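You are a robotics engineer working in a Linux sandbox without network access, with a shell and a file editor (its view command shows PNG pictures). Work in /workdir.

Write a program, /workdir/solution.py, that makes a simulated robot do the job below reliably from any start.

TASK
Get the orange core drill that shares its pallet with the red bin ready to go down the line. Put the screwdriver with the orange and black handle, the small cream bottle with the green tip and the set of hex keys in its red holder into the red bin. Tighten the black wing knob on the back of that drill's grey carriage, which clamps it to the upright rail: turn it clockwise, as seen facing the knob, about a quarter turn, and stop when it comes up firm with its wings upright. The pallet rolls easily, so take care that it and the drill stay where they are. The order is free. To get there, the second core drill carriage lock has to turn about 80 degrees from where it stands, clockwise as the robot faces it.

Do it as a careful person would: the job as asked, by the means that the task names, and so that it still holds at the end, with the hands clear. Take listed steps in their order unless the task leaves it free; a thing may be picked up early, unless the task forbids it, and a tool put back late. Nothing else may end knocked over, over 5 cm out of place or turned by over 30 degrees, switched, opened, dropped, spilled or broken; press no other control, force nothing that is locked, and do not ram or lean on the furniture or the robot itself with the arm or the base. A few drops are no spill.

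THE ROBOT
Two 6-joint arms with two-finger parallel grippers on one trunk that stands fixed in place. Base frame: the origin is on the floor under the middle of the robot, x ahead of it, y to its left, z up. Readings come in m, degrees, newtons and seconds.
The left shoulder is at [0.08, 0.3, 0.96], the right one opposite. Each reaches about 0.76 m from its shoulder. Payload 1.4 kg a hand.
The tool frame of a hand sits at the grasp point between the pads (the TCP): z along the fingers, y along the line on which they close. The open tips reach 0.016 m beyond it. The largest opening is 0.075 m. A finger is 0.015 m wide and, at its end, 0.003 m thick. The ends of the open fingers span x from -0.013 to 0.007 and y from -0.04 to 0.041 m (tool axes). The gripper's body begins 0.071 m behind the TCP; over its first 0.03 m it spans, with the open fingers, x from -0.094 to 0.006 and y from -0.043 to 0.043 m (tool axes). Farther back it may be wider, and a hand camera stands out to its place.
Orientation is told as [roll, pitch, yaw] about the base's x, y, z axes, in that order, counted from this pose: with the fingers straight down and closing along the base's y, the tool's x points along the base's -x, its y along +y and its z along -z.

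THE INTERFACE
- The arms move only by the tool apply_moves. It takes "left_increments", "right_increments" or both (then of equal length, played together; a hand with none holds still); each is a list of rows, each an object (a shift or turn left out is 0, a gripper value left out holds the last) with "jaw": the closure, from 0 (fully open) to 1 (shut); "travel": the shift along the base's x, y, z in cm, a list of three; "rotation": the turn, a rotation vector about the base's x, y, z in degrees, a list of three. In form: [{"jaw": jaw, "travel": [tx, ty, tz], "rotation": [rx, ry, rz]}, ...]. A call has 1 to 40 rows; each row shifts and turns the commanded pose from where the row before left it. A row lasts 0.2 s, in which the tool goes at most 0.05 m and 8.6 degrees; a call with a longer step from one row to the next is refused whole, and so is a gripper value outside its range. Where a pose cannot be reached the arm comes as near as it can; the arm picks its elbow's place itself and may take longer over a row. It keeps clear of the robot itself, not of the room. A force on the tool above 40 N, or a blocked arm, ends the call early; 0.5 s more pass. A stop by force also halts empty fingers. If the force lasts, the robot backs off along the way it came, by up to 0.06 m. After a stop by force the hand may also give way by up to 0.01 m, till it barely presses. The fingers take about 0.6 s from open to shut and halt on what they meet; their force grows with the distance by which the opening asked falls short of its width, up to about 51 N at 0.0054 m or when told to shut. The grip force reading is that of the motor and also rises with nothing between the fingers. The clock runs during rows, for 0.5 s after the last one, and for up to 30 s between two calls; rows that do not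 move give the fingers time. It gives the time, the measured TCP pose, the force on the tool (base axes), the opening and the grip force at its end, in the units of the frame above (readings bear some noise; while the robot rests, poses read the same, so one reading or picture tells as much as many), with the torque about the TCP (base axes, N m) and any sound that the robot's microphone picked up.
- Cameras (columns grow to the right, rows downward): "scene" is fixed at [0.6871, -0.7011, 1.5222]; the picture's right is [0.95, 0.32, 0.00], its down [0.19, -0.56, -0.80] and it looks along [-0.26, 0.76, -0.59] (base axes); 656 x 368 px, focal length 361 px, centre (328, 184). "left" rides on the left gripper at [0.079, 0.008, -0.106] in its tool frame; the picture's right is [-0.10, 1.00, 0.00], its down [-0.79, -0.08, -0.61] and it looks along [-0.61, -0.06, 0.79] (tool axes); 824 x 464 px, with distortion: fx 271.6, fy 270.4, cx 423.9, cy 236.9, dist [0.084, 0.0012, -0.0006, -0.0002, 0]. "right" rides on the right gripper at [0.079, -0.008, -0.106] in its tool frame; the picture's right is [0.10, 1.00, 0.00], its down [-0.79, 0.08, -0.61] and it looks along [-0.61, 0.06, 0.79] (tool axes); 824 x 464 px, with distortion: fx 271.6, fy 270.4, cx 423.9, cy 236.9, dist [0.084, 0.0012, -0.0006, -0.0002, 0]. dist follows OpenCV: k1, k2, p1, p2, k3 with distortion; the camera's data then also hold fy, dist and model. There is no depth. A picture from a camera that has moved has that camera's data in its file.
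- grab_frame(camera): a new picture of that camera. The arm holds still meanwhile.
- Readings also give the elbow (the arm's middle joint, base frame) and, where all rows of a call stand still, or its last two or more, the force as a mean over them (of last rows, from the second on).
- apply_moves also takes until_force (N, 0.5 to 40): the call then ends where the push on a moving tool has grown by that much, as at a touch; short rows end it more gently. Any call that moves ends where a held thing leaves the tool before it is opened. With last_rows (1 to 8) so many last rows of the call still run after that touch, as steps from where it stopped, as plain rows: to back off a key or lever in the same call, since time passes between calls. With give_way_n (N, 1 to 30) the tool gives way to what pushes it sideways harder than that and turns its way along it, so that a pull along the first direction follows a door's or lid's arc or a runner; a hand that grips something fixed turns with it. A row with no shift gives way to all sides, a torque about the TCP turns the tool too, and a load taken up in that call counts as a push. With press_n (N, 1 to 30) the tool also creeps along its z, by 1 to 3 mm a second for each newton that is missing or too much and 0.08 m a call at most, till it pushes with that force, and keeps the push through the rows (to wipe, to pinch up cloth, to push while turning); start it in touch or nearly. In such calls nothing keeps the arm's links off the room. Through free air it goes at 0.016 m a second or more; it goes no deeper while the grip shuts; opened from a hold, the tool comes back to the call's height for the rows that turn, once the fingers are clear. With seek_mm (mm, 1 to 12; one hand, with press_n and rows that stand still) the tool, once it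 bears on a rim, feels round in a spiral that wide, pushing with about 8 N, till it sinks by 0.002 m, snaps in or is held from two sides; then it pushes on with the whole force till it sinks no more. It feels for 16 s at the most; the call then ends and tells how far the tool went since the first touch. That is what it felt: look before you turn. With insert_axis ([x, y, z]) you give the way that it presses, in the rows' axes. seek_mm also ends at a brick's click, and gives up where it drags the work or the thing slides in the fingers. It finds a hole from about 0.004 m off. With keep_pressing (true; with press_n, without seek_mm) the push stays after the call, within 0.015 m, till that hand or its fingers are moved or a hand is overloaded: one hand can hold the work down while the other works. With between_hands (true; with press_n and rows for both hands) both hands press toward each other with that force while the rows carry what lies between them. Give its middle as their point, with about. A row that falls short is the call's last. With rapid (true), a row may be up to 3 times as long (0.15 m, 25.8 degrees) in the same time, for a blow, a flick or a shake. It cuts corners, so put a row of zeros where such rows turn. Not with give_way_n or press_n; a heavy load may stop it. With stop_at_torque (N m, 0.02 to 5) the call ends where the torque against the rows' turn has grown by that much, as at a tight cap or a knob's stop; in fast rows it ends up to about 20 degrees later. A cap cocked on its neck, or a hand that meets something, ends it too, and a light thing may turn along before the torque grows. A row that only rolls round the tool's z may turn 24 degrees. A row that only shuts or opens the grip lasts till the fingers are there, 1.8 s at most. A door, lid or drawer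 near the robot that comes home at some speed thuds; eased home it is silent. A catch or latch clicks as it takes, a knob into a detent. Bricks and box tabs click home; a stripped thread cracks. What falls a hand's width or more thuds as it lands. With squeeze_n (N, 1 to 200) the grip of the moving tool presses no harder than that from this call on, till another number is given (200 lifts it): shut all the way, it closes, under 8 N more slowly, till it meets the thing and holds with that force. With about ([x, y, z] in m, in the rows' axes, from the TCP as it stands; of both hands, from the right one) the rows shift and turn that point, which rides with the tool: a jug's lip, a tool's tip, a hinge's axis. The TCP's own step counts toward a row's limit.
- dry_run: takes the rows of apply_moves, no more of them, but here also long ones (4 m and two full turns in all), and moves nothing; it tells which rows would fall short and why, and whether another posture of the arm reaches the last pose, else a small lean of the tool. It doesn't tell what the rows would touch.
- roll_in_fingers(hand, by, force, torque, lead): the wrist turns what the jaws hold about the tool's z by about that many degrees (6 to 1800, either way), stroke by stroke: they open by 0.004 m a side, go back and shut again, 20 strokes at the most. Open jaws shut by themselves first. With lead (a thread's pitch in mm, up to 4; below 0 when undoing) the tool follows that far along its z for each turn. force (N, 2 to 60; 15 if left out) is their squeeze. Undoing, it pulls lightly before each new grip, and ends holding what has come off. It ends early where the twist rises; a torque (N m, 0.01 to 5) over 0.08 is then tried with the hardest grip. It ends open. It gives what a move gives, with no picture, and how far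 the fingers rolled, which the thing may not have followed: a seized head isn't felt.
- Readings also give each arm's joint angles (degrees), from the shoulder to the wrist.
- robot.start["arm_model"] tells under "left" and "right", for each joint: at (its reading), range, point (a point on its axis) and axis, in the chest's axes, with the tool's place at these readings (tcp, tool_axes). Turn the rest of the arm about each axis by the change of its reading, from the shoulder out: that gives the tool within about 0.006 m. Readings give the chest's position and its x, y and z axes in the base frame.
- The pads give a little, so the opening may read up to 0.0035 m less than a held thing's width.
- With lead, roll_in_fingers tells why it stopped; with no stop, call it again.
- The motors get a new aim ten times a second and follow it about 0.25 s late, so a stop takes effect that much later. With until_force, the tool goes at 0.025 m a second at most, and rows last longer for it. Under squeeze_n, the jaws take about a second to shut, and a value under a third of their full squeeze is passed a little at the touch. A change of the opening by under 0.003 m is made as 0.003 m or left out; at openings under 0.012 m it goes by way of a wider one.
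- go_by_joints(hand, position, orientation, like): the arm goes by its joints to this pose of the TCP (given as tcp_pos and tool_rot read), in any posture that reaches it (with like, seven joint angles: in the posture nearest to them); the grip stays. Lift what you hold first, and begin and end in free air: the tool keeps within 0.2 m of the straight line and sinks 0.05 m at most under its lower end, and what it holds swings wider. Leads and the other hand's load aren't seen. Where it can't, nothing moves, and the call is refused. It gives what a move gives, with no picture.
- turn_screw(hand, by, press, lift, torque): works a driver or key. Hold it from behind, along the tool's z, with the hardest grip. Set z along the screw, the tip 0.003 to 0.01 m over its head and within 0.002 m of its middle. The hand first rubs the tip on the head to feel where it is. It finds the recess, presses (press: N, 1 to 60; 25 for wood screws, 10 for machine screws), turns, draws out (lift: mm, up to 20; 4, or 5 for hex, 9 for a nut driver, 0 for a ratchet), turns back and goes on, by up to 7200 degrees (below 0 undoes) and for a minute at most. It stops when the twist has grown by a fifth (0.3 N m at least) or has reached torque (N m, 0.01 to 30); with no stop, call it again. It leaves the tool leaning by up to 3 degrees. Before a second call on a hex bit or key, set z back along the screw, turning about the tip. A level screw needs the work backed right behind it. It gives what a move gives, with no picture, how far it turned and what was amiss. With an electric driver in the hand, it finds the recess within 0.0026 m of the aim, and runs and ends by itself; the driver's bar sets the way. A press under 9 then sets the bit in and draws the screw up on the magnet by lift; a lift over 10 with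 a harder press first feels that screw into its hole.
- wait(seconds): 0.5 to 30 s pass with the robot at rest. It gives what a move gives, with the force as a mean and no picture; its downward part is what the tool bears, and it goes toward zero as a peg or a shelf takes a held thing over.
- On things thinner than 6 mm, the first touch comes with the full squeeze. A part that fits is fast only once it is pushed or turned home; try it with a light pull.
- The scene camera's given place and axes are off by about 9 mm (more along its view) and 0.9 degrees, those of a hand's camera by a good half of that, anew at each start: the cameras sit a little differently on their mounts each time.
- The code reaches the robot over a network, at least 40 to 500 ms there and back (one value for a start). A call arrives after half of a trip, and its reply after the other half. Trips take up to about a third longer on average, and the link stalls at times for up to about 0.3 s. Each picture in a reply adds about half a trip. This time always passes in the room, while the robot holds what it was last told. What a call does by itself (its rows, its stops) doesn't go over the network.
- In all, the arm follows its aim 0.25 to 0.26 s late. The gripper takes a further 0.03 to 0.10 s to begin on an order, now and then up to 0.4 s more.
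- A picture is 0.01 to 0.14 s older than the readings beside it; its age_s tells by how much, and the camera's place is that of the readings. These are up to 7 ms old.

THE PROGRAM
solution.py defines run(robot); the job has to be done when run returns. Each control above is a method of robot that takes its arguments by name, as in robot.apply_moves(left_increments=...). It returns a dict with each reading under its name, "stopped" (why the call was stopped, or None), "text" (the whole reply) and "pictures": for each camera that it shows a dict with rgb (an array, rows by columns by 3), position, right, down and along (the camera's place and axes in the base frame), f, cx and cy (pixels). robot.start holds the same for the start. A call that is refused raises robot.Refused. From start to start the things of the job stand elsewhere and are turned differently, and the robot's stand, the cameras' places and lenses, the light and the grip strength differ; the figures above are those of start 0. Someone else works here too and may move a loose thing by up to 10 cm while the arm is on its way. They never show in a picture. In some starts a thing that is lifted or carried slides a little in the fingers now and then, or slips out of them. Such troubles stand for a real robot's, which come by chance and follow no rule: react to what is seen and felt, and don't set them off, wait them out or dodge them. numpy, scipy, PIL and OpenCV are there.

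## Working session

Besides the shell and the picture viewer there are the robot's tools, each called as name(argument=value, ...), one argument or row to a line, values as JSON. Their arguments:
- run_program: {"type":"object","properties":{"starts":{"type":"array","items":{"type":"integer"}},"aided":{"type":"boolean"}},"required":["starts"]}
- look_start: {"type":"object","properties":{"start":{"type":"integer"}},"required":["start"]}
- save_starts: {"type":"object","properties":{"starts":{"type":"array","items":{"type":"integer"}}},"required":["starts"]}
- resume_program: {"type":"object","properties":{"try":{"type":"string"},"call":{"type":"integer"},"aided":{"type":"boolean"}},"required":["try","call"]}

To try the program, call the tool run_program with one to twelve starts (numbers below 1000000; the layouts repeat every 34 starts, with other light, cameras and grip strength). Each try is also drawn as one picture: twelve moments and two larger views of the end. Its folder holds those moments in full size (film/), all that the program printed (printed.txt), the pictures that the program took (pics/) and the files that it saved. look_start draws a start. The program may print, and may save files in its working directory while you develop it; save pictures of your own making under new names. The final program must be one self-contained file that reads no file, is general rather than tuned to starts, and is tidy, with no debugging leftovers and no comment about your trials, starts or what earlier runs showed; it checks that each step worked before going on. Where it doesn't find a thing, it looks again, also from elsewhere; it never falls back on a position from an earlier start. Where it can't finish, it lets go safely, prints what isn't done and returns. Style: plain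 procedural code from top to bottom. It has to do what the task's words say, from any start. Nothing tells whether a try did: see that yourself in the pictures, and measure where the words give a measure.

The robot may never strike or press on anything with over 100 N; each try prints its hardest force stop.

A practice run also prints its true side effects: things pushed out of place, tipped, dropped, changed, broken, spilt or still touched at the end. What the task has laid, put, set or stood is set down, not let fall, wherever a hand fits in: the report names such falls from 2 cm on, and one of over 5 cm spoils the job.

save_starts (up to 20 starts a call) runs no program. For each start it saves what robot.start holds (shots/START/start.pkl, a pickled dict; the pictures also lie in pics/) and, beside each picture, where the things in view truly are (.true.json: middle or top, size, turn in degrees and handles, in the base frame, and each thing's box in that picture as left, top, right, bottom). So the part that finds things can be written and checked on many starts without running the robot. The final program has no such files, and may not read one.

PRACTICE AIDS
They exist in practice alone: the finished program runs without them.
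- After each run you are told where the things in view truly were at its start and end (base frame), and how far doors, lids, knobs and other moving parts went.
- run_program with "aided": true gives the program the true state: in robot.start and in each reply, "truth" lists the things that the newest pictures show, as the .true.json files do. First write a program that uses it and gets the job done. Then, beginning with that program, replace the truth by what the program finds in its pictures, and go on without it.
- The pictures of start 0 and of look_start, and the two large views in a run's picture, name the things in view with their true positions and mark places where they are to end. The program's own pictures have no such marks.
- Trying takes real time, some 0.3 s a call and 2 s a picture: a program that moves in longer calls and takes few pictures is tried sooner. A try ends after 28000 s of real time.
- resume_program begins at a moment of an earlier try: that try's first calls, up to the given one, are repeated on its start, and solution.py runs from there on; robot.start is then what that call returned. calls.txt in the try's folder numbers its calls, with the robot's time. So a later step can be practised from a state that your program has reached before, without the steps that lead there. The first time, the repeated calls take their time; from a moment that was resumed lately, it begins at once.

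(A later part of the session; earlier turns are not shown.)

```bash
cd /workdir && cmp solution.py old/solution_run025.py && echo same && wc -l src/*.py solution.py && ls runs | tail -20
```

```text
same
   170 src/10_geometry.py
   181 src/20_things.py
   182 src/30_pictures.py
   233 src/35_finding.py
   329 src/40_planning.py
   201 src/50_moving.py
   287 src/60_job.py
  1593 solution.py
  3176 total
026_start2021
026_start2022
026_start2023
026_start2024
026_start2025
026_start2026
026_start2027
026_start2028
026_start2029
027_start2030
027_start2031
027_start2032
027_start2033
027_start2034
027_start2035
027_start2036
027_start2037
027_start2038
027_start2039
028_start2036
```

```bash
cd /workdir && cat src/60_job.py
```

```text
# ---------------------------------------------------------------- getting to know the pallet

# Joint angles for views down on the pallet and ahead to the drill, all short of it and above the things.
LOOKING_DOWN = ((-15, 18, 88, 77, -9, 69), (-34, 29, 61, 63, -31, 39), (-38, 35, 54, 66, -1, 82),
                (-27, 30, 81, 74, 1, -51), (-21, 19, 70, 63, 9, -84))
LOOKING_AHEAD = ((-10, 13, 120, -17, 38, -79), (-3, 9, 145, -40, 25, -75))


def begin(robot):
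    """All that is known about the job, as it stands at the start."""
    job = SimpleNamespace(
        robot=robot, joints={}, opening={}, unsure=set(), way_out={},
        mount={}, fit={}, flaws={}, calibrated=False,
        views=[], mat_colour=dict.fromkeys(HANDS, np.full(3, 0.2)),
        pose={}, lost=set(THINGS), doubts=Counter(), relays=Counter(),
        held=None, holder=None, grip=None, plan=None)
    note_readings(job, robot.start)
    job.aim, job.sag = dict(job.joints), dict.fromkeys(HANDS, np.zeros(6))
    for hand in HANDS:
        picture = robot.start["pictures"][hand]
        job.mount[hand] = inv(read_tool(robot.start, hand)) @ read_camera(picture)
        job.fit[hand], job.flaws[hand] = NO_FLAWS, NO_FLAWS
        add_view(job, hand, picture)
    return job


def go_to_lookout(job, hand, degrees):
    """Takes an arm to these joint angles, with its fingers shut so that they hide little."""
    park(job, other_hand(hand))
    travel(job, hand, mirrored(hand, degrees))
    if hand != job.holder and job.opening[hand] > 0.003:
        set_opening(job, hand, 0, 20)


def survey(job):
    """Looks over the pallet with both hands, calibrates the arms, and finds the things."""
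    drive(job, "right", [mirrored("right", PARKED)])
    for hand in HANDS:
        for degrees in LOOKING_DOWN + LOOKING_AHEAD:
            try:
                go_to_lookout(job, hand, degrees)
                snap(job, hand)
            except Setback as setback:
                recover(job, setback)
    for reach in (20, 5):
        for index in range(len(job.views)):
            link_view(job, index, reach, 8)
        calibrate(job, 5)
    job.calibrated = True
    seek_lost(job, job.views)


def seek_lost(job, views):
    """Seeks the bin, then the drill near it, and then all else near the drill."""
    for name in ("bin", "drill", "knob", *reversed(TO_PUT_AWAY)):
        usable = [view for view in views if name != "knob" or faces_knob(job, view)]
        if name in job.lost and search(job, name, usable) and name == "knob":
            job.pose["drill"][:2, 3] = job.pose["knob"][:2, 3]
        if name in job.lost & {"bin", "drill"}:
            return


def faces_knob(job, view):
    return unit(job.pose["drill"][:3, 3] + KNOB_HEIGHT * Z - view.camera[:3, 3])[0] > 0.7


def look_around(job, wanted):
    """If any of the wanted things is lost, seeks it in new views from all sides, taken with the empty hands."""
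    if job.lost & wanted:
        views = []
        for hand in sorted(HANDS.keys() - {job.holder}):
            for degrees in LOOKING_DOWN + LOOKING_AHEAD * bool(job.lost & wanted & {"drill", "knob"}):
                go_to_lookout(job, hand, degrees + rng.uniform(-3, 3, 6))
                views.append(look(job, hand))
        seek_lost(job, views)


def recover(job, setback):
    """Takes each hand back to where it last stood in free air."""
    print(f"Trying again: {setback}.")
    if has_slipped(job):
        job.lost.add(job.held)
        job.held = job.holder = None
    for hand, position in job.way_out.items():
        drive(job, hand, line_to(job, hand, frame(position, tool_now(job, hand)[:3, :3])), 0.4)
    job.way_out.clear()


# ---------------------------------------------------------------- the knob

KNOB_OPENING = 0.036
FIRM = 0.35
# The wings' angles at which the torque is felt.
TWIST_STAGES = np.r_[25, 50, 75:112:4] * DEG


def wing_angle(job):
    """How far the knob's wings are turned clockwise from level."""
    return np.arctan2(job.pose["knob"][2, 1], job.pose["knob"][1, 1])


def knob_tool(job, back=0.0, onward=0.0):
    """The tool's pose for pinching the knob's wings, drawn back along its stem or turned on with it."""
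    axes = about(X, onward) @ hand_axes(0, np.pi / 2, -np.pi / 2)
    return job.pose["knob"] @ frame(-(0.006 + back) * X, axes) @ frame(0.004 * X)


def look_at_knob(job, hand):
    """Brings the knob's place and angle up to date from close by."""
    if not follow(job, "knob", look(job, hand)):
        job.lost.add("knob")
        raise Setback("the knob wasn't seen where it should be")
    job.pose["drill"][:2, 3] = job.pose["knob"][:2, 3]


def reach_for_knob(job):
    """Brings the open fingers of the hand that can best turn the knob around its wings."""
    way = knob_tool(job, 0, np.linspace(-wing_angle(job), 105 * DEG - wing_angle(job), 6))
    hand = min(HANDS, key=lambda hand: joint_cost(joints_for(hand, job.flaws[hand], way)).max())
    park(job, other_hand(hand))
    set_opening(job, hand, KNOB_OPENING)
    travel(job, hand, joints_for(hand, job.flaws[hand], knob_tool(job, 0.08)))
    for back in (0.035, 0.0):
        look_at_knob(job, hand)
        glide(job, hand, knob_tool(job, back), 0.35, 2)
    return hand


def twist_knob(job, hand):
    """Pinches the wings, turns them clockwise and lets go; whether they came up firm near upright."""
    set_opening(job, hand, 0, 35)
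    start, turned, firm = wing_angle(job), 0.0, False
    for stage in TWIST_STAGES[TWIST_STAGES > min(start, np.pi / 2)]:
        if firm or not 0.003 < job.opening[hand] < 0.016:
            break
        arc = knob_tool(job, 0, np.linspace(turned, stage - start, 5)[1:])
        stopped = drive(job, hand, joints_for(hand, job.flaws[hand], arc), 0.4, stop_at_torque=2 * FIRM)
        turned, firm = stage - start, bool(stopped) or -job.readings[hand + "_torque"][0] > FIRM
    set_opening(job, hand, KNOB_OPENING)
    job.pose["knob"] = job.pose["knob"] @ frame(axes=about(X, min(turned, np.pi / 2 - start)))
    glide(job, hand, tool_now(job, hand) @ frame(-0.06 * Z))
    return firm and start + turned > 85 * DEG


def tighten_knob(job):
    """Whether the knob was turned until it came up firm with its wings upright."""
    firm = False
    for _ in range(7):
        try:
            look_around(job, {"knob"})
            if "knob" in job.lost:
                continue
            if firm and wing_angle(job) > 82 * DEG:
                return True
            hand = reach_for_knob(job)
            firm = twist_knob(job, hand)
            look_at_knob(job, hand)
        except Setback as setback:
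            recover(job, setback)
    return False


# ---------------------------------------------------------------- putting things away

def look_for_changes(job, hand):
    """Looks again, and gives the step up if something has been moved or is gone."""
    known = {"bin", *still_out(job)} - job.lost
    look(job, hand)
    if known & job.lost:
        raise Setback(f"the place of the {min(known & job.lost)} has changed")


def pick_up(job, plan):
    """Comes down on the thing with two more looks at it, grips it, checks the grip and lifts it."""
    name, hand = plan.name, plan.hand
    park(job, other_hand(hand))
    set_opening(job, hand, plan.opening)
    travel(job, hand, joints_for(hand, job.flaws[hand], raised(job.pose[name] @ inv(plan.grip), HOVER)))
    for height in (0.04, 0.0):
        look_for_changes(job, hand)
        tool = job.pose[name] @ inv(plan.grip)
        joints = joints_for(hand, job.flaws[hand], tool)
        if np.any(joints < LOWEST) or np.any(joints > HIGHEST):
            raise Setback(f"the {name} can't be reached that way")
        glide(job, hand, raised(tool, height), 0.35, 2 * (height == 0))
    set_opening(job, hand, 0, THINGS[name].squeeze)
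    if abs(job.opening[hand] - plan.width) > 0.009:
        set_opening(job, hand, plan.opening)
        job.lost.add(name)
        raise Setback(f"the fingers missed the {name}")
    job.held, job.holder, job.grip = name, hand, seated(name, inv(tool_now(job, hand)) @ job.pose[name])
    glide(job, hand, frame(HOVER * Z) @ tool_now(job, hand), 0.5)


def over_spot(plan, height):
    return frame(height * Z) @ plan.release


def carry(job, plan):
    """Brings the thing over its spot, which is fitted to what is seen from there."""
    hand = plan.hand
    for _ in range(5):
        travel(job, hand, joints_for(hand, job.flaws[hand], over_spot(plan, HOVER)))
        look(job, hand)
        if "bin" in job.lost:
            raise Setback("the place of the bin has changed")
        if not (refit_spot(job, plan, plan.goal) or refit_spot(job, plan, pallet_goal(plan.goal.rest))):
            break
        if apart(over_spot(plan, HOVER), tool_now(job, hand)) < 0.035:
            return
    raise Setback(f"no spot for the {plan.name} was found")


def set_down(job, plan):
    """Lowers the thing, lets what is under it take its weight, and lets go."""
    name, hand = plan.name, plan.hand
    glide(job, hand, over_spot(plan, 0.075), 0.35, 2)
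    glide(job, hand, over_spot(plan, 0), 0.25, 1)
    if (tool_now(job, hand) - over_spot(plan, 0))[2, 3] > min(0.014 + 0.008 * len(plan.blocked), 0.035):
        plan.blocked.append(plan.spot)
        raise Setback(f"something was in the way of the {name}")
    job.held = job.holder = None
    move(job, hand, [job.joints[hand]])
    floor = MAT_Z + BIN_WALL * plan.goal.into_bin
    job.pose[name] = at_rest(name, tool_now(job, hand) @ job.grip, plan.goal.rest, floor)
    set_opening(job, hand, job.opening[hand] + 2 * RELEASE_GAP + 0.001)
    glide(job, hand, raised(tool_now(job, hand), 0.03))
    glide(job, hand, frame((HOVER - 0.03) * Z) @ tool_now(job, hand), 0.7)
    job.relays[name] += not plan.goal.into_bin
    look(job, hand)


def still_out(job):
    return [name for name in TO_PUT_AWAY if not in_bin(job, name)]


def move_one_thing(job):
    """Makes one pick and place, or finishes the one that was begun."""
    look_around(job, {"bin"} if job.held else {"bin", "drill", *TO_PUT_AWAY})
    if job.lost & {"bin", "drill"}:
        raise Setback("the bin or the drill wasn't found")
    if not job.held:
        job.plan = plan_next(job, [name for name in still_out(job) if name not in job.lost])
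        pick_up(job, job.plan)
    carry(job, job.plan)
    set_down(job, job.plan)


def put_things_away(job):
    """Goes on until all is in the bin, or the same setback keeps coming up."""
    setbacks = Counter()
    for _ in range(50):
        if not still_out(job) or max(setbacks.values(), default=0) == 7:
            return
        try:
            move_one_thing(job)
            setbacks.clear()
        except Setback as setback:
            setbacks[str(setback)] += 1
            recover(job, setback)


def withdraw(job):
    """Sets down whatever is still held, right where it is, and parks the arms."""
    if job.held:
        hand, height = job.holder, underside(job.held, job.pose[job.held]) - MAT_Z
        drive(job, hand, line_to(job, hand, frame(-height * Z) @ tool_now(job, hand)), 0.3, until_force=10)
        job.held = job.holder = None
        set_opening(job, hand, job.opening[hand] + 2 * RELEASE_GAP)
        drive(job, hand, line_to(job, hand, raised(tool_now(job, hand), HOVER)), 0.4)
    for hand in HANDS:
        park(job, hand)


def run(robot):
    job, knob_is_tight = begin(robot), False
    try:
        survey(job)
        knob_is_tight = tighten_knob(job)
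        put_things_away(job)
        withdraw(job)
    except Setback as setback:
        print(f"Stopping here: {setback}.")
    for name in still_out(job):
        print(f"Not done: putting the {name} into the bin.")
    if not knob_is_tight:
        print("Not done: tightening the knob.")
```

```bash
cd /workdir && cat src/10_geometry.py src/20_things.py
```

```text
"""Puts the screwdriver, the hex keys and the bottle into the red bin, and tightens the wing knob.

The arms' readings are some degrees off, so the program first calibrates them by matching the
texture of the pallet's mat between its pictures. Things are found by fitting painted shapes to
those pictures. Each thing is then gripped, carried and set down, by way of a second place on the
pallet where one hand can't do it all. Lengths are in m and angles in radians; a pose is a 4 x 4
matrix, and most functions take a stack of poses as well as a single one.
"""
from collections import Counter
from contextlib import suppress
from functools import cache
from types import SimpleNamespace

import cv2
import numpy as np
from numpy.linalg import inv, norm
from scipy.spatial.transform import Rotation

X, Y, Z = np.eye(3)
DEG = np.pi / 180
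rng = np.random.default_rng(0)


# ---------------------------------------------------------------- poses

def turn(vector):
    """The rotation matrix of a rotation vector."""
    vector = np.array(vector, float)
    return Rotation.from_rotvec(vector.reshape(-1, 3)).as_matrix().reshape(vector.shape + (3,))


def about(axis, angle):
    return turn(np.multiply.outer(angle, axis))


def frame(position=(0, 0, 0), axes=np.eye(3)):
    position = np.asarray(position, float)
    pose = np.zeros(np.broadcast_shapes(position.shape[:-1], axes.shape[:-2]) + (4, 4))
    pose[..., :3, :3], pose[..., :3, 3], pose[..., 3, 3] = axes, position, 1
    return pose


def nudged(pose, step):
    """The pose shifted by step[:3] and turned about its own origin by step[3:]."""
    return frame(pose[..., :3, 3] + step[..., :3], turn(step[..., 3:]) @ pose[..., :3, :3])


def difference(new, old):
    """The step that nudges old onto new."""
    axes = new[..., :3, :3] @ old[..., :3, :3].swapaxes(-1, -2)
    spin = Rotation.from_matrix(axes.reshape(-1, 3, 3)).as_rotvec().reshape(axes.shape[:-1])
    return np.concatenate([new[..., :3, 3] - old[..., :3, 3], spin], -1)


def apart(one, other):
    """How far two poses are from each other, with a turn counted by how far it takes a hand's length."""
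    step = difference(one, other)
    return norm(step[:3]) + 0.1 * norm(step[3:])


def placed(pose, points):
    """Points of the pose's own frame, in the frame around it."""
    return points @ pose[..., :3, :3].swapaxes(-1, -2) + pose[..., None, :3, 3]


def unit(vector):
    return vector / np.maximum(norm(vector, axis=-1, keepdims=True), 1e-9)


def swing(old, new):
    """The shortest turn that takes the direction old to new."""
    angle = np.arccos(np.clip((unit(old) * unit(new)).sum(-1, keepdims=True), -1, 1))
    return turn(unit(np.cross(old, new)) * angle)


def hand_axes(heading, tilt, roll=0.0):
    """The tool's axes with the fingers tilted from straight down toward a heading."""
    return about(Z, heading) @ about(Y, np.pi - tilt) @ about(Z, roll)


# ---------------------------------------------------------------- the arms

HANDS = {"left": 1, "right": -1}
SHOULDER, UPPER_ARM, WRIST = 0.02, 0.264, 0.074
FOREARM = np.array([-0.06, 0, 0.245])
WRIST_TO_TCP = np.array([0.044, 0, 0.1663])
STRAIGHT_ELBOW = np.arctan2(-FOREARM[0], FOREARM[2])
LOWEST = np.array([-148, -88, 26, -88, -88, -118]) * DEG
HIGHEST = np.array([148, 118, 175, 88, 88, 118]) * DEG
FULL_OPENING = 0.075
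PARKED = (25, 10, 105, 45, 0, 0)

# What may be amiss with an arm: six joint offsets, then the shift and turn of its camera's
# mount and of its base. These are their usual sizes, and that of the play in each picture.
FLAW_SIZE = np.r_[np.array([0.5, 0.8, 0.5, 2.3, 2.0, 2.3]) * DEG,
                  [0.005] * 3, [0.5 * DEG] * 3, [0.006] * 3, [0.8 * DEG] * 3]
PLAY_SIZE = 0.12 * DEG
NO_FLAWS = np.zeros(18)


def mirrored(hand, degrees):
    """Joint angles given in degrees for the left arm, for either arm."""
    return np.array(degrees) * DEG * np.where([1, 0, 0, 0, 1, 1], HANDS[hand], 1)


def arm_base(hand, flaws):
    middle = np.array([0.5, 0, 0.75])
    return nudged(frame(middle), flaws[..., 12:]) @ frame([0.06, 0.3 * HANDS[hand], 0.96] - middle)


def arm_frames(hand, flaws, joints):
    """The poses of the elbow, the wrist and the tool at these joint readings."""
    a = np.moveaxis(joints + flaws[..., :6], -1, 0)
    shoulder = (arm_base(hand, flaws) @ frame(axes=about(Z, a[0]))
                @ frame(SHOULDER * X, about(Y, a[1])))
    elbow = shoulder @ frame(UPPER_ARM * Z, about(Y, a[2]))
    wrist = elbow @ frame(FOREARM, about(Y, a[3]))
    tool = wrist @ frame(WRIST * Z, about(X, a[4]) @ about(Z, a[5])) @ frame(WRIST_TO_TCP)
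    return elbow, wrist, tool


def tool_pose(hand, flaws, joints):
    return arm_frames(hand, flaws, joints)[2]


def joints_for(hand, flaws, tool, least_bend=10 * DEG):
    """The joint readings that put the tool there, or as near as it gets with the elbow's least bend."""
    hub = inv(arm_base(hand, flaws)) @ tool @ frame(-WRIST_TO_TCP)
    x, y, z = np.moveaxis(hub[..., :3, 3], -1, 0)
    heading = np.arctan2(y, x)
    axes = about(Z, -heading) @ hub[..., :3, :3]
    pitch = np.arctan2(axes[..., 0, 2], axes[..., 2, 2]) % (2 * np.pi)
    sideways = np.arcsin(np.clip(-axes[..., 1, 2], -1, 1))
    roll = np.arctan2(axes[..., 1, 0], axes[..., 1, 1])
    out, up = np.hypot(x, y) - SHOULDER - WRIST * np.sin(pitch), z - WRIST * np.cos(pitch)
    fore = norm(FOREARM)
    cosine = (out**2 + up**2 - UPPER_ARM**2 - fore**2) / (2 * UPPER_ARM * fore)
    bend = np.arccos(np.clip(cosine, -1, np.cos(least_bend)))
    lift = np.arctan2(out, up) - np.arctan2(fore * np.sin(bend), UPPER_ARM + fore * np.cos(bend))
    elbow = bend + STRAIGHT_ELBOW
    return np.stack([heading, lift, elbow, pitch - lift - elbow, sideways, roll], -1) - flaws[:6]


# One finger's edges as seen from its pad, and balls (x, y, z, radius) that cover the rest.
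FINGER = np.array([[x, y, z] for z, back, thick in (
    (16, -9, 3), (8, -14, 4), (0, -20, 5.5), (-8, -25, 7), (-16, -32, 9.5), (-25, -40, 13), (-34, -49, 17),
    (-43, -58, 21), (-52, -68, 24), (-62, -78, 24), (-71, -88, 24))
    for x, y in ((6, 0), (6, thick), (back / 2, thick * 0.8), (back, 2))]) / 1000
PALM = np.array([[x, y, -0.081, 0.02] for x in (-0.076, -0.044, -0.012) for y in (-0.028, 0, 0.028)]
                + [[-0.044, 0, z, 0.036] for z in (-0.115, -0.14, -0.17)]
                + [[x, 0, -0.122, 0.009] for x in (0.0, 0.018, 0.036, 0.054, 0.07)]
                + [[0.088, 0, -0.117, 0.022]])
WRIST_BALLS = np.array([[0, 0, 0, 0.048], [-0.03, 0, 0.035, 0.035], [-0.065, 0, 0.07, 0.042]])
FOREARM_BALLS = np.array([[0, 0, 0, 0.055]] + [[-0.06, 0, z, 0.04] for z in (0.06, 0.12, 0.18)])
ARM_RADII = np.r_[np.zeros(2 * len(FINGER)), PALM[:, 3], WRIST_BALLS[:, 3], FOREARM_BALLS[:, 3]]


def finger_points(opening):
    """Both fingers' edges in the tool's frame."""
    finger = FINGER + np.multiply.outer(np.asarray(opening) / 2, Y)[..., None, :]
    return np.concatenate([finger, finger * [1, -1, 1]], -2)


def arm_points(hand, flaws, joints, opening):
    """The middles of the balls of ARM_RADII."""
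    elbow, wrist, tool = arm_frames(hand, flaws, joints)
    return np.concatenate([placed(tool, finger_points(opening)), placed(tool, PALM[:, :3]),
                           placed(wrist, WRIST_BALLS[:, :3]), placed(elbow, FOREARM_BALLS[:, :3])], -2)


# ---------------------------------------------------------------- the things

MAT_Z = 0.72
BIN_SIZE = np.array([0.2, 0.14, 0.07])
BIN_WALL = 0.003
BIN_ROOM = BIN_SIZE[:2] / 2 - BIN_WALL
KNOB_HEIGHT = 0.374
TO_PUT_AWAY = ("screwdriver", "hex keys", "bottle")

# What a pixel can look like, and how much better than the bare mat each paint (a row) explains that.
# The first three paints only hide what is behind them, and tell nothing about where a thing is.
MURKY, DARK, GREY, PALE, RED, ORANGE, YELLOW, GREEN, TEAL, BLUE, UNSEEN = range(11)
PLAIN, LABEL, CLUTTER, PLASTIC, KEYS, HANDLE, RUBBER, STEEL, CREAM, NOZZLE, CASTING, BLACK = range(12)
AGREEMENT = np.float32([
    [0, 0.0, 0.0, 0.0, 0.0, 0.0, 0.0, 0.0, 0.0, 0.0, 0],
    [0, 0.0, 1.0, 1.0, 1.0, 0.5, 0.5, 0.0, 0.0, 0.5, 0],
    [0, 0.0, 0.7, 0.9, 0.2, 0.7, 0.7, 0.2, 0.5, 0.7, 0],
    [0, -1.0, -0.8, -0.1, 1.0, 0.0, -0.1, -0.3, -0.7, -0.3, 0],
    [0, -0.6, 0.0, 0.7, -0.3, 0.7, 1.0, 0.8, 0.3, 1.0, 0],
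    [0, -0.8, -0.5, 0.5, -0.2, 1.0, 0.7, -0.2, -0.7, -0.3, 0],
    [0, 0.0, 0.1, 0.0, -0.2, -0.3, -0.3, -0.1, -0.3, -0.3, 0],
    [0, -0.2, 0.7, 1.0, 0.8, 0.2, 0.0, -0.2, -0.2, 0.0, 0],
    [0, -1.0, 0.4, 1.0, -0.5, 0.6, 0.6, -0.3, -0.7, -0.3, 0],
    [0, -0.2, -0.8, -0.5, -0.8, -0.8, -0.5, 1.0, 0.3, -0.8, 0],
    [0, -0.5, 0.8, 1.0, 0.0, 0.0, 0.0, -0.1, -0.7, 0.3, 0],
    [0, 1.0, 0.2, -1.0, -1.0, -1.0, -1.0, -1.0, -1.0, -1.0, 0]])


def block(paint, middle, size, is_round=False):
    """A part of a thing, given in mm: a box, or the cylinder along x that fits into it."""
    return SimpleNamespace(paint=paint, middle=np.float32(middle) / 1000, half=np.float32(size) / 2000,
                           is_round=is_round)


def rod(paint, start, end, radius):
    return block(paint, ((start + end) / 2, 0, 0), (end - start, 2 * radius, 2 * radius), True)


# Each thing's long axis is its x. The drill's origin is on the mat under the knob.
# cue: the paint and the colours to seek it by; rests: the ways it can lie; span: where along x to
# grip it; lean: how far a grip may well lean about x; squeeze and weight: in newtons.
LYING, STANDING, ON_ANY_SIDE = np.eye(3), about(Y, -np.pi / 2), about(X, np.arange(4) * np.pi / 2)
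THINGS = {
    "bin": SimpleNamespace(
        parts=[block(PLASTIC, (0, 0, -33.5), (200, 140, 3))]
        + [block(PLASTIC, (98.5 * side, 0, 0), (3, 140, 70)) for side in (-1, 1)]
        + [block(PLASTIC, (0, 68.5 * side, 0), (200, 3, 70)) for side in (-1, 1)]
        + [block(LABEL, (100 * side, 0, 0), (1, 110, 32)) for side in (-1, 1)],
        cue=(PLASTIC, [RED]), rests=[LYING]),
    "drill": SimpleNamespace(
        parts=[block(CLUTTER, (118, 0, 18), (192, 158, 36)), block(CASTING, (118, 0, 37), (192, 158, 2)),
               block(CLUTTER, (58, 0, 64), (62, 62, 52)), block(CASTING, (58, 0, 185), (46, 50, 190)),
               block(CLUTTER, (58, 0, 640), (46, 50, 340)), block(CLUTTER, (92, 12, 374), (140, 110, 190)),
               block(CLUTTER, (230, 0, 400), (220, 160, 480))]
        + [block(CLUTTER, (x, y, 57), (22, 22, 38)) for x in (34, 202) for y in (-66, 66)],
        cue=(CASTING, [GREY, PALE]), rests=[LYING]),
    "knob": SimpleNamespace(
        parts=[block(BLACK, (0, 0, 0), (16, 36, 6)), rod(BLACK, 8, 20, 3)], cue=(BLACK, [DARK])),
    "bottle": SimpleNamespace(
        parts=[rod(CREAM, -62.5, 17, 19), rod(CREAM, 17, 22, 15.5), rod(CREAM, 22, 28, 11),
               rod(NOZZLE, 28, 39, 7), rod(NOZZLE, 39, 51, 5.5), rod(NOZZLE, 51, 62.5, 4)],
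        cue=(NOZZLE, [GREEN]), rests=[STANDING, LYING], span=(-0.03, 0.008), lean=25 * DEG,
        squeeze=25, weight=0.5),
    "hex keys": SimpleNamespace(
        parts=[block(PLASTIC, (0, 16 * side, 0), (105, 4, 28)) for side in (-1, 1)]
        + [block(KEYS, (-11, -6, 8), (72, 14, 7)), block(KEYS, (-19, 7, 8), (56, 12, 6)),
           block(KEYS, (-41, 0, 2), (14, 26, 15)), block(STEEL, (40, 0, 0), (4, 28, 4)),
           block(PLAIN, (-2, 0, -5), (64, 28, 17))],
        cue=(KEYS, [ORANGE, YELLOW, BLUE, PALE]), rests=ON_ANY_SIDE, span=(-0.042, 0.042), lean=9 * DEG,
        squeeze=40, weight=2.0),
    "screwdriver": SimpleNamespace(
        parts=[rod(HANDLE, -102, -96, 10.5), rod(HANDLE, -96, -81, 15.3), rod(RUBBER, -81, -45, 15.8),
               rod(RUBBER, -45, -25, 14), rod(HANDLE, -25, 1, 13), rod(STEEL, 1, 89, 3),
               rod(RUBBER, 89, 102, 2.5),
               rod(PLAIN, 102, 109, 2.5)],  # Spare room for the tip, which would stay on a rim that it met.
        cue=(HANDLE, [ORANGE]), rests=[LYING], span=(-0.085, -0.012), lean=25 * DEG,
        squeeze=40, weight=0.8),
}


def surface(name, step):
    """Points about a step apart on a thing's parts, and the paint of each."""
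    points, paints = [], []
    for part in THINGS[name].parts:
        x, y, z = (np.linspace(-half, half, int(2 * half / step) + 2) for half in part.half)
        if part.is_round:
            angles = np.linspace(0, 2 * np.pi, 4 * len(y) - 4, endpoint=False)
            rim = part.half[1] * np.c_[np.cos(angles), np.sin(angles)]
        else:
            rim = [(a, b) for a in y for b in z if a in y[[0, -1]] or b in z[[0, -1]]]
        points += [part.middle + (along, *across) for along in x for across in rim]
        paints += [part.paint] * (len(x) * len(rim))
    return np.array(points), np.array(paints)


OUTLINE = {name: surface(name, 0.014 if name in TO_PUT_AWAY else 0.03)[0] for name in THINGS}


def extent(name, axes):
    """The lowest and highest coordinates of a thing about its origin, turned so."""
    lows, highs = [], []
    for part in THINGS[name].parts:
        reach = np.abs(axes) * part.half
        reach = reach[..., 0] + norm(reach[..., 1:], 2 if part.is_round else 1, axis=-1)
        lows.append(axes @ part.middle - reach)
        highs.append(axes @ part.middle + reach)
    return np.min(lows, 0), np.max(highs, 0)


def underside(name, pose):
    """The height of a thing's lowest point."""
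    return pose[..., 2, 3] + extent(name, pose[..., :3, :3])[0][..., 2]


def body_of(name, pose):
    """The middle of the part by which a thing is gripped, which is also about where its weight is."""
    return pose[..., :3, 3] + np.mean(getattr(THINGS[name], "span", 0)) * pose[..., :3, 0]


def heading_of(pose):
    return np.arctan2(pose[1, 0], pose[0, 0])


def at_rest(name, pose, rest, floor=MAT_Z):
    """A thing's pose when it rests in one of its ways, under this pose and headed like it."""
    return frame([*pose[:2, 3], floor - extent(name, rest)[0][2]], about(Z, heading_of(pose)) @ rest)


def solids(name, pose):
    return [(pose @ frame(part.middle), part.half, part.is_round) for part in THINGS[name].parts]


def distance(points, boxes):
    """How far each point is from the nearest solid."""
    flat = np.float32(points.reshape(-1, 3).T)
    nearest = np.ones(flat.shape[1], np.float32)
    for pose, half, is_round in boxes:
        back, half = np.float32(inv(pose)), np.float32(half)
        inside = np.abs(back[:3, :3] @ flat + back[:3, 3:])
        if is_round:
            inside = np.array([inside[0], np.sqrt(inside[1]**2 + inside[2]**2)])
        nearest = np.minimum(nearest, (np.maximum(inside - half[:len(inside), None], 0)**2).sum(0))
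    return np.sqrt(nearest).reshape(points.shape[:-1])


def cast(parts, pose, eye, ways, margin=0.0):
    """How far along each ray (a column of ways) the parts are first met, and the paint there."""
    back = np.float32(inv(pose))
    origin = back[..., :3, :3] @ np.float32(eye)[:, None] + back[..., :3, 3:]
    ways = back[..., :3, :3] @ ways + np.float32(1e-9)
    per_metre, across = 1 / ways, (ways[..., 1:, :]**2).sum(-2)
    depth, paint = np.full(across.shape, np.inf, np.float32), np.zeros(across.shape, np.uint8)
    for part in parts:
        start, half, flat = origin - part.middle[:, None], part.half + margin, 1 if part.is_round else 3
        middle = -start[..., :flat, :] * per_metre[..., :flat, :]
        through = half[:flat, None] * np.abs(per_metre[..., :flat, :])
        enter, leave = (middle - through).max(-2), (middle + through).min(-2)
        if part.is_round:
            middle = -(start[..., 1:, :] * ways[..., 1:, :]).sum(-2) / across
            through = np.sqrt(np.maximum(middle**2 - ((start[..., 1:, :]**2).sum(-2) - half[1]**2) / across, 0))
            enter, leave = np.maximum(enter, middle - through), np.minimum(leave, middle + through)
        first = (enter < leave) & (leave > 0) & (enter < depth)
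        depth[first], paint[first] = enter[first], part.paint
    return depth, paint


def over_bin(job, pose):
    """Whether a pose's origin is within the bin's walls, at any height."""
    return bool(np.all(np.abs((inv(job.pose["bin"]) @ pose)[:2, 3]) < BIN_ROOM))


def down_in_bin(job, name):
    """Whether a thing's last pose is down in the bin, and not across a wall."""
    points = placed(inv(job.pose["bin"]) @ job.pose[name], OUTLINE[name])
    return bool(over_bin(job, job.pose[name]) and np.all(np.abs(points[:, :2]) < BIN_ROOM + 0.02)
                and points[:, 2].min() < 0.01)


def in_bin(job, name):
    """Whether a thing is known to lie in the bin now."""
    return not job.lost & {name, "bin"} and name != job.held and down_in_bin(job, name)
```

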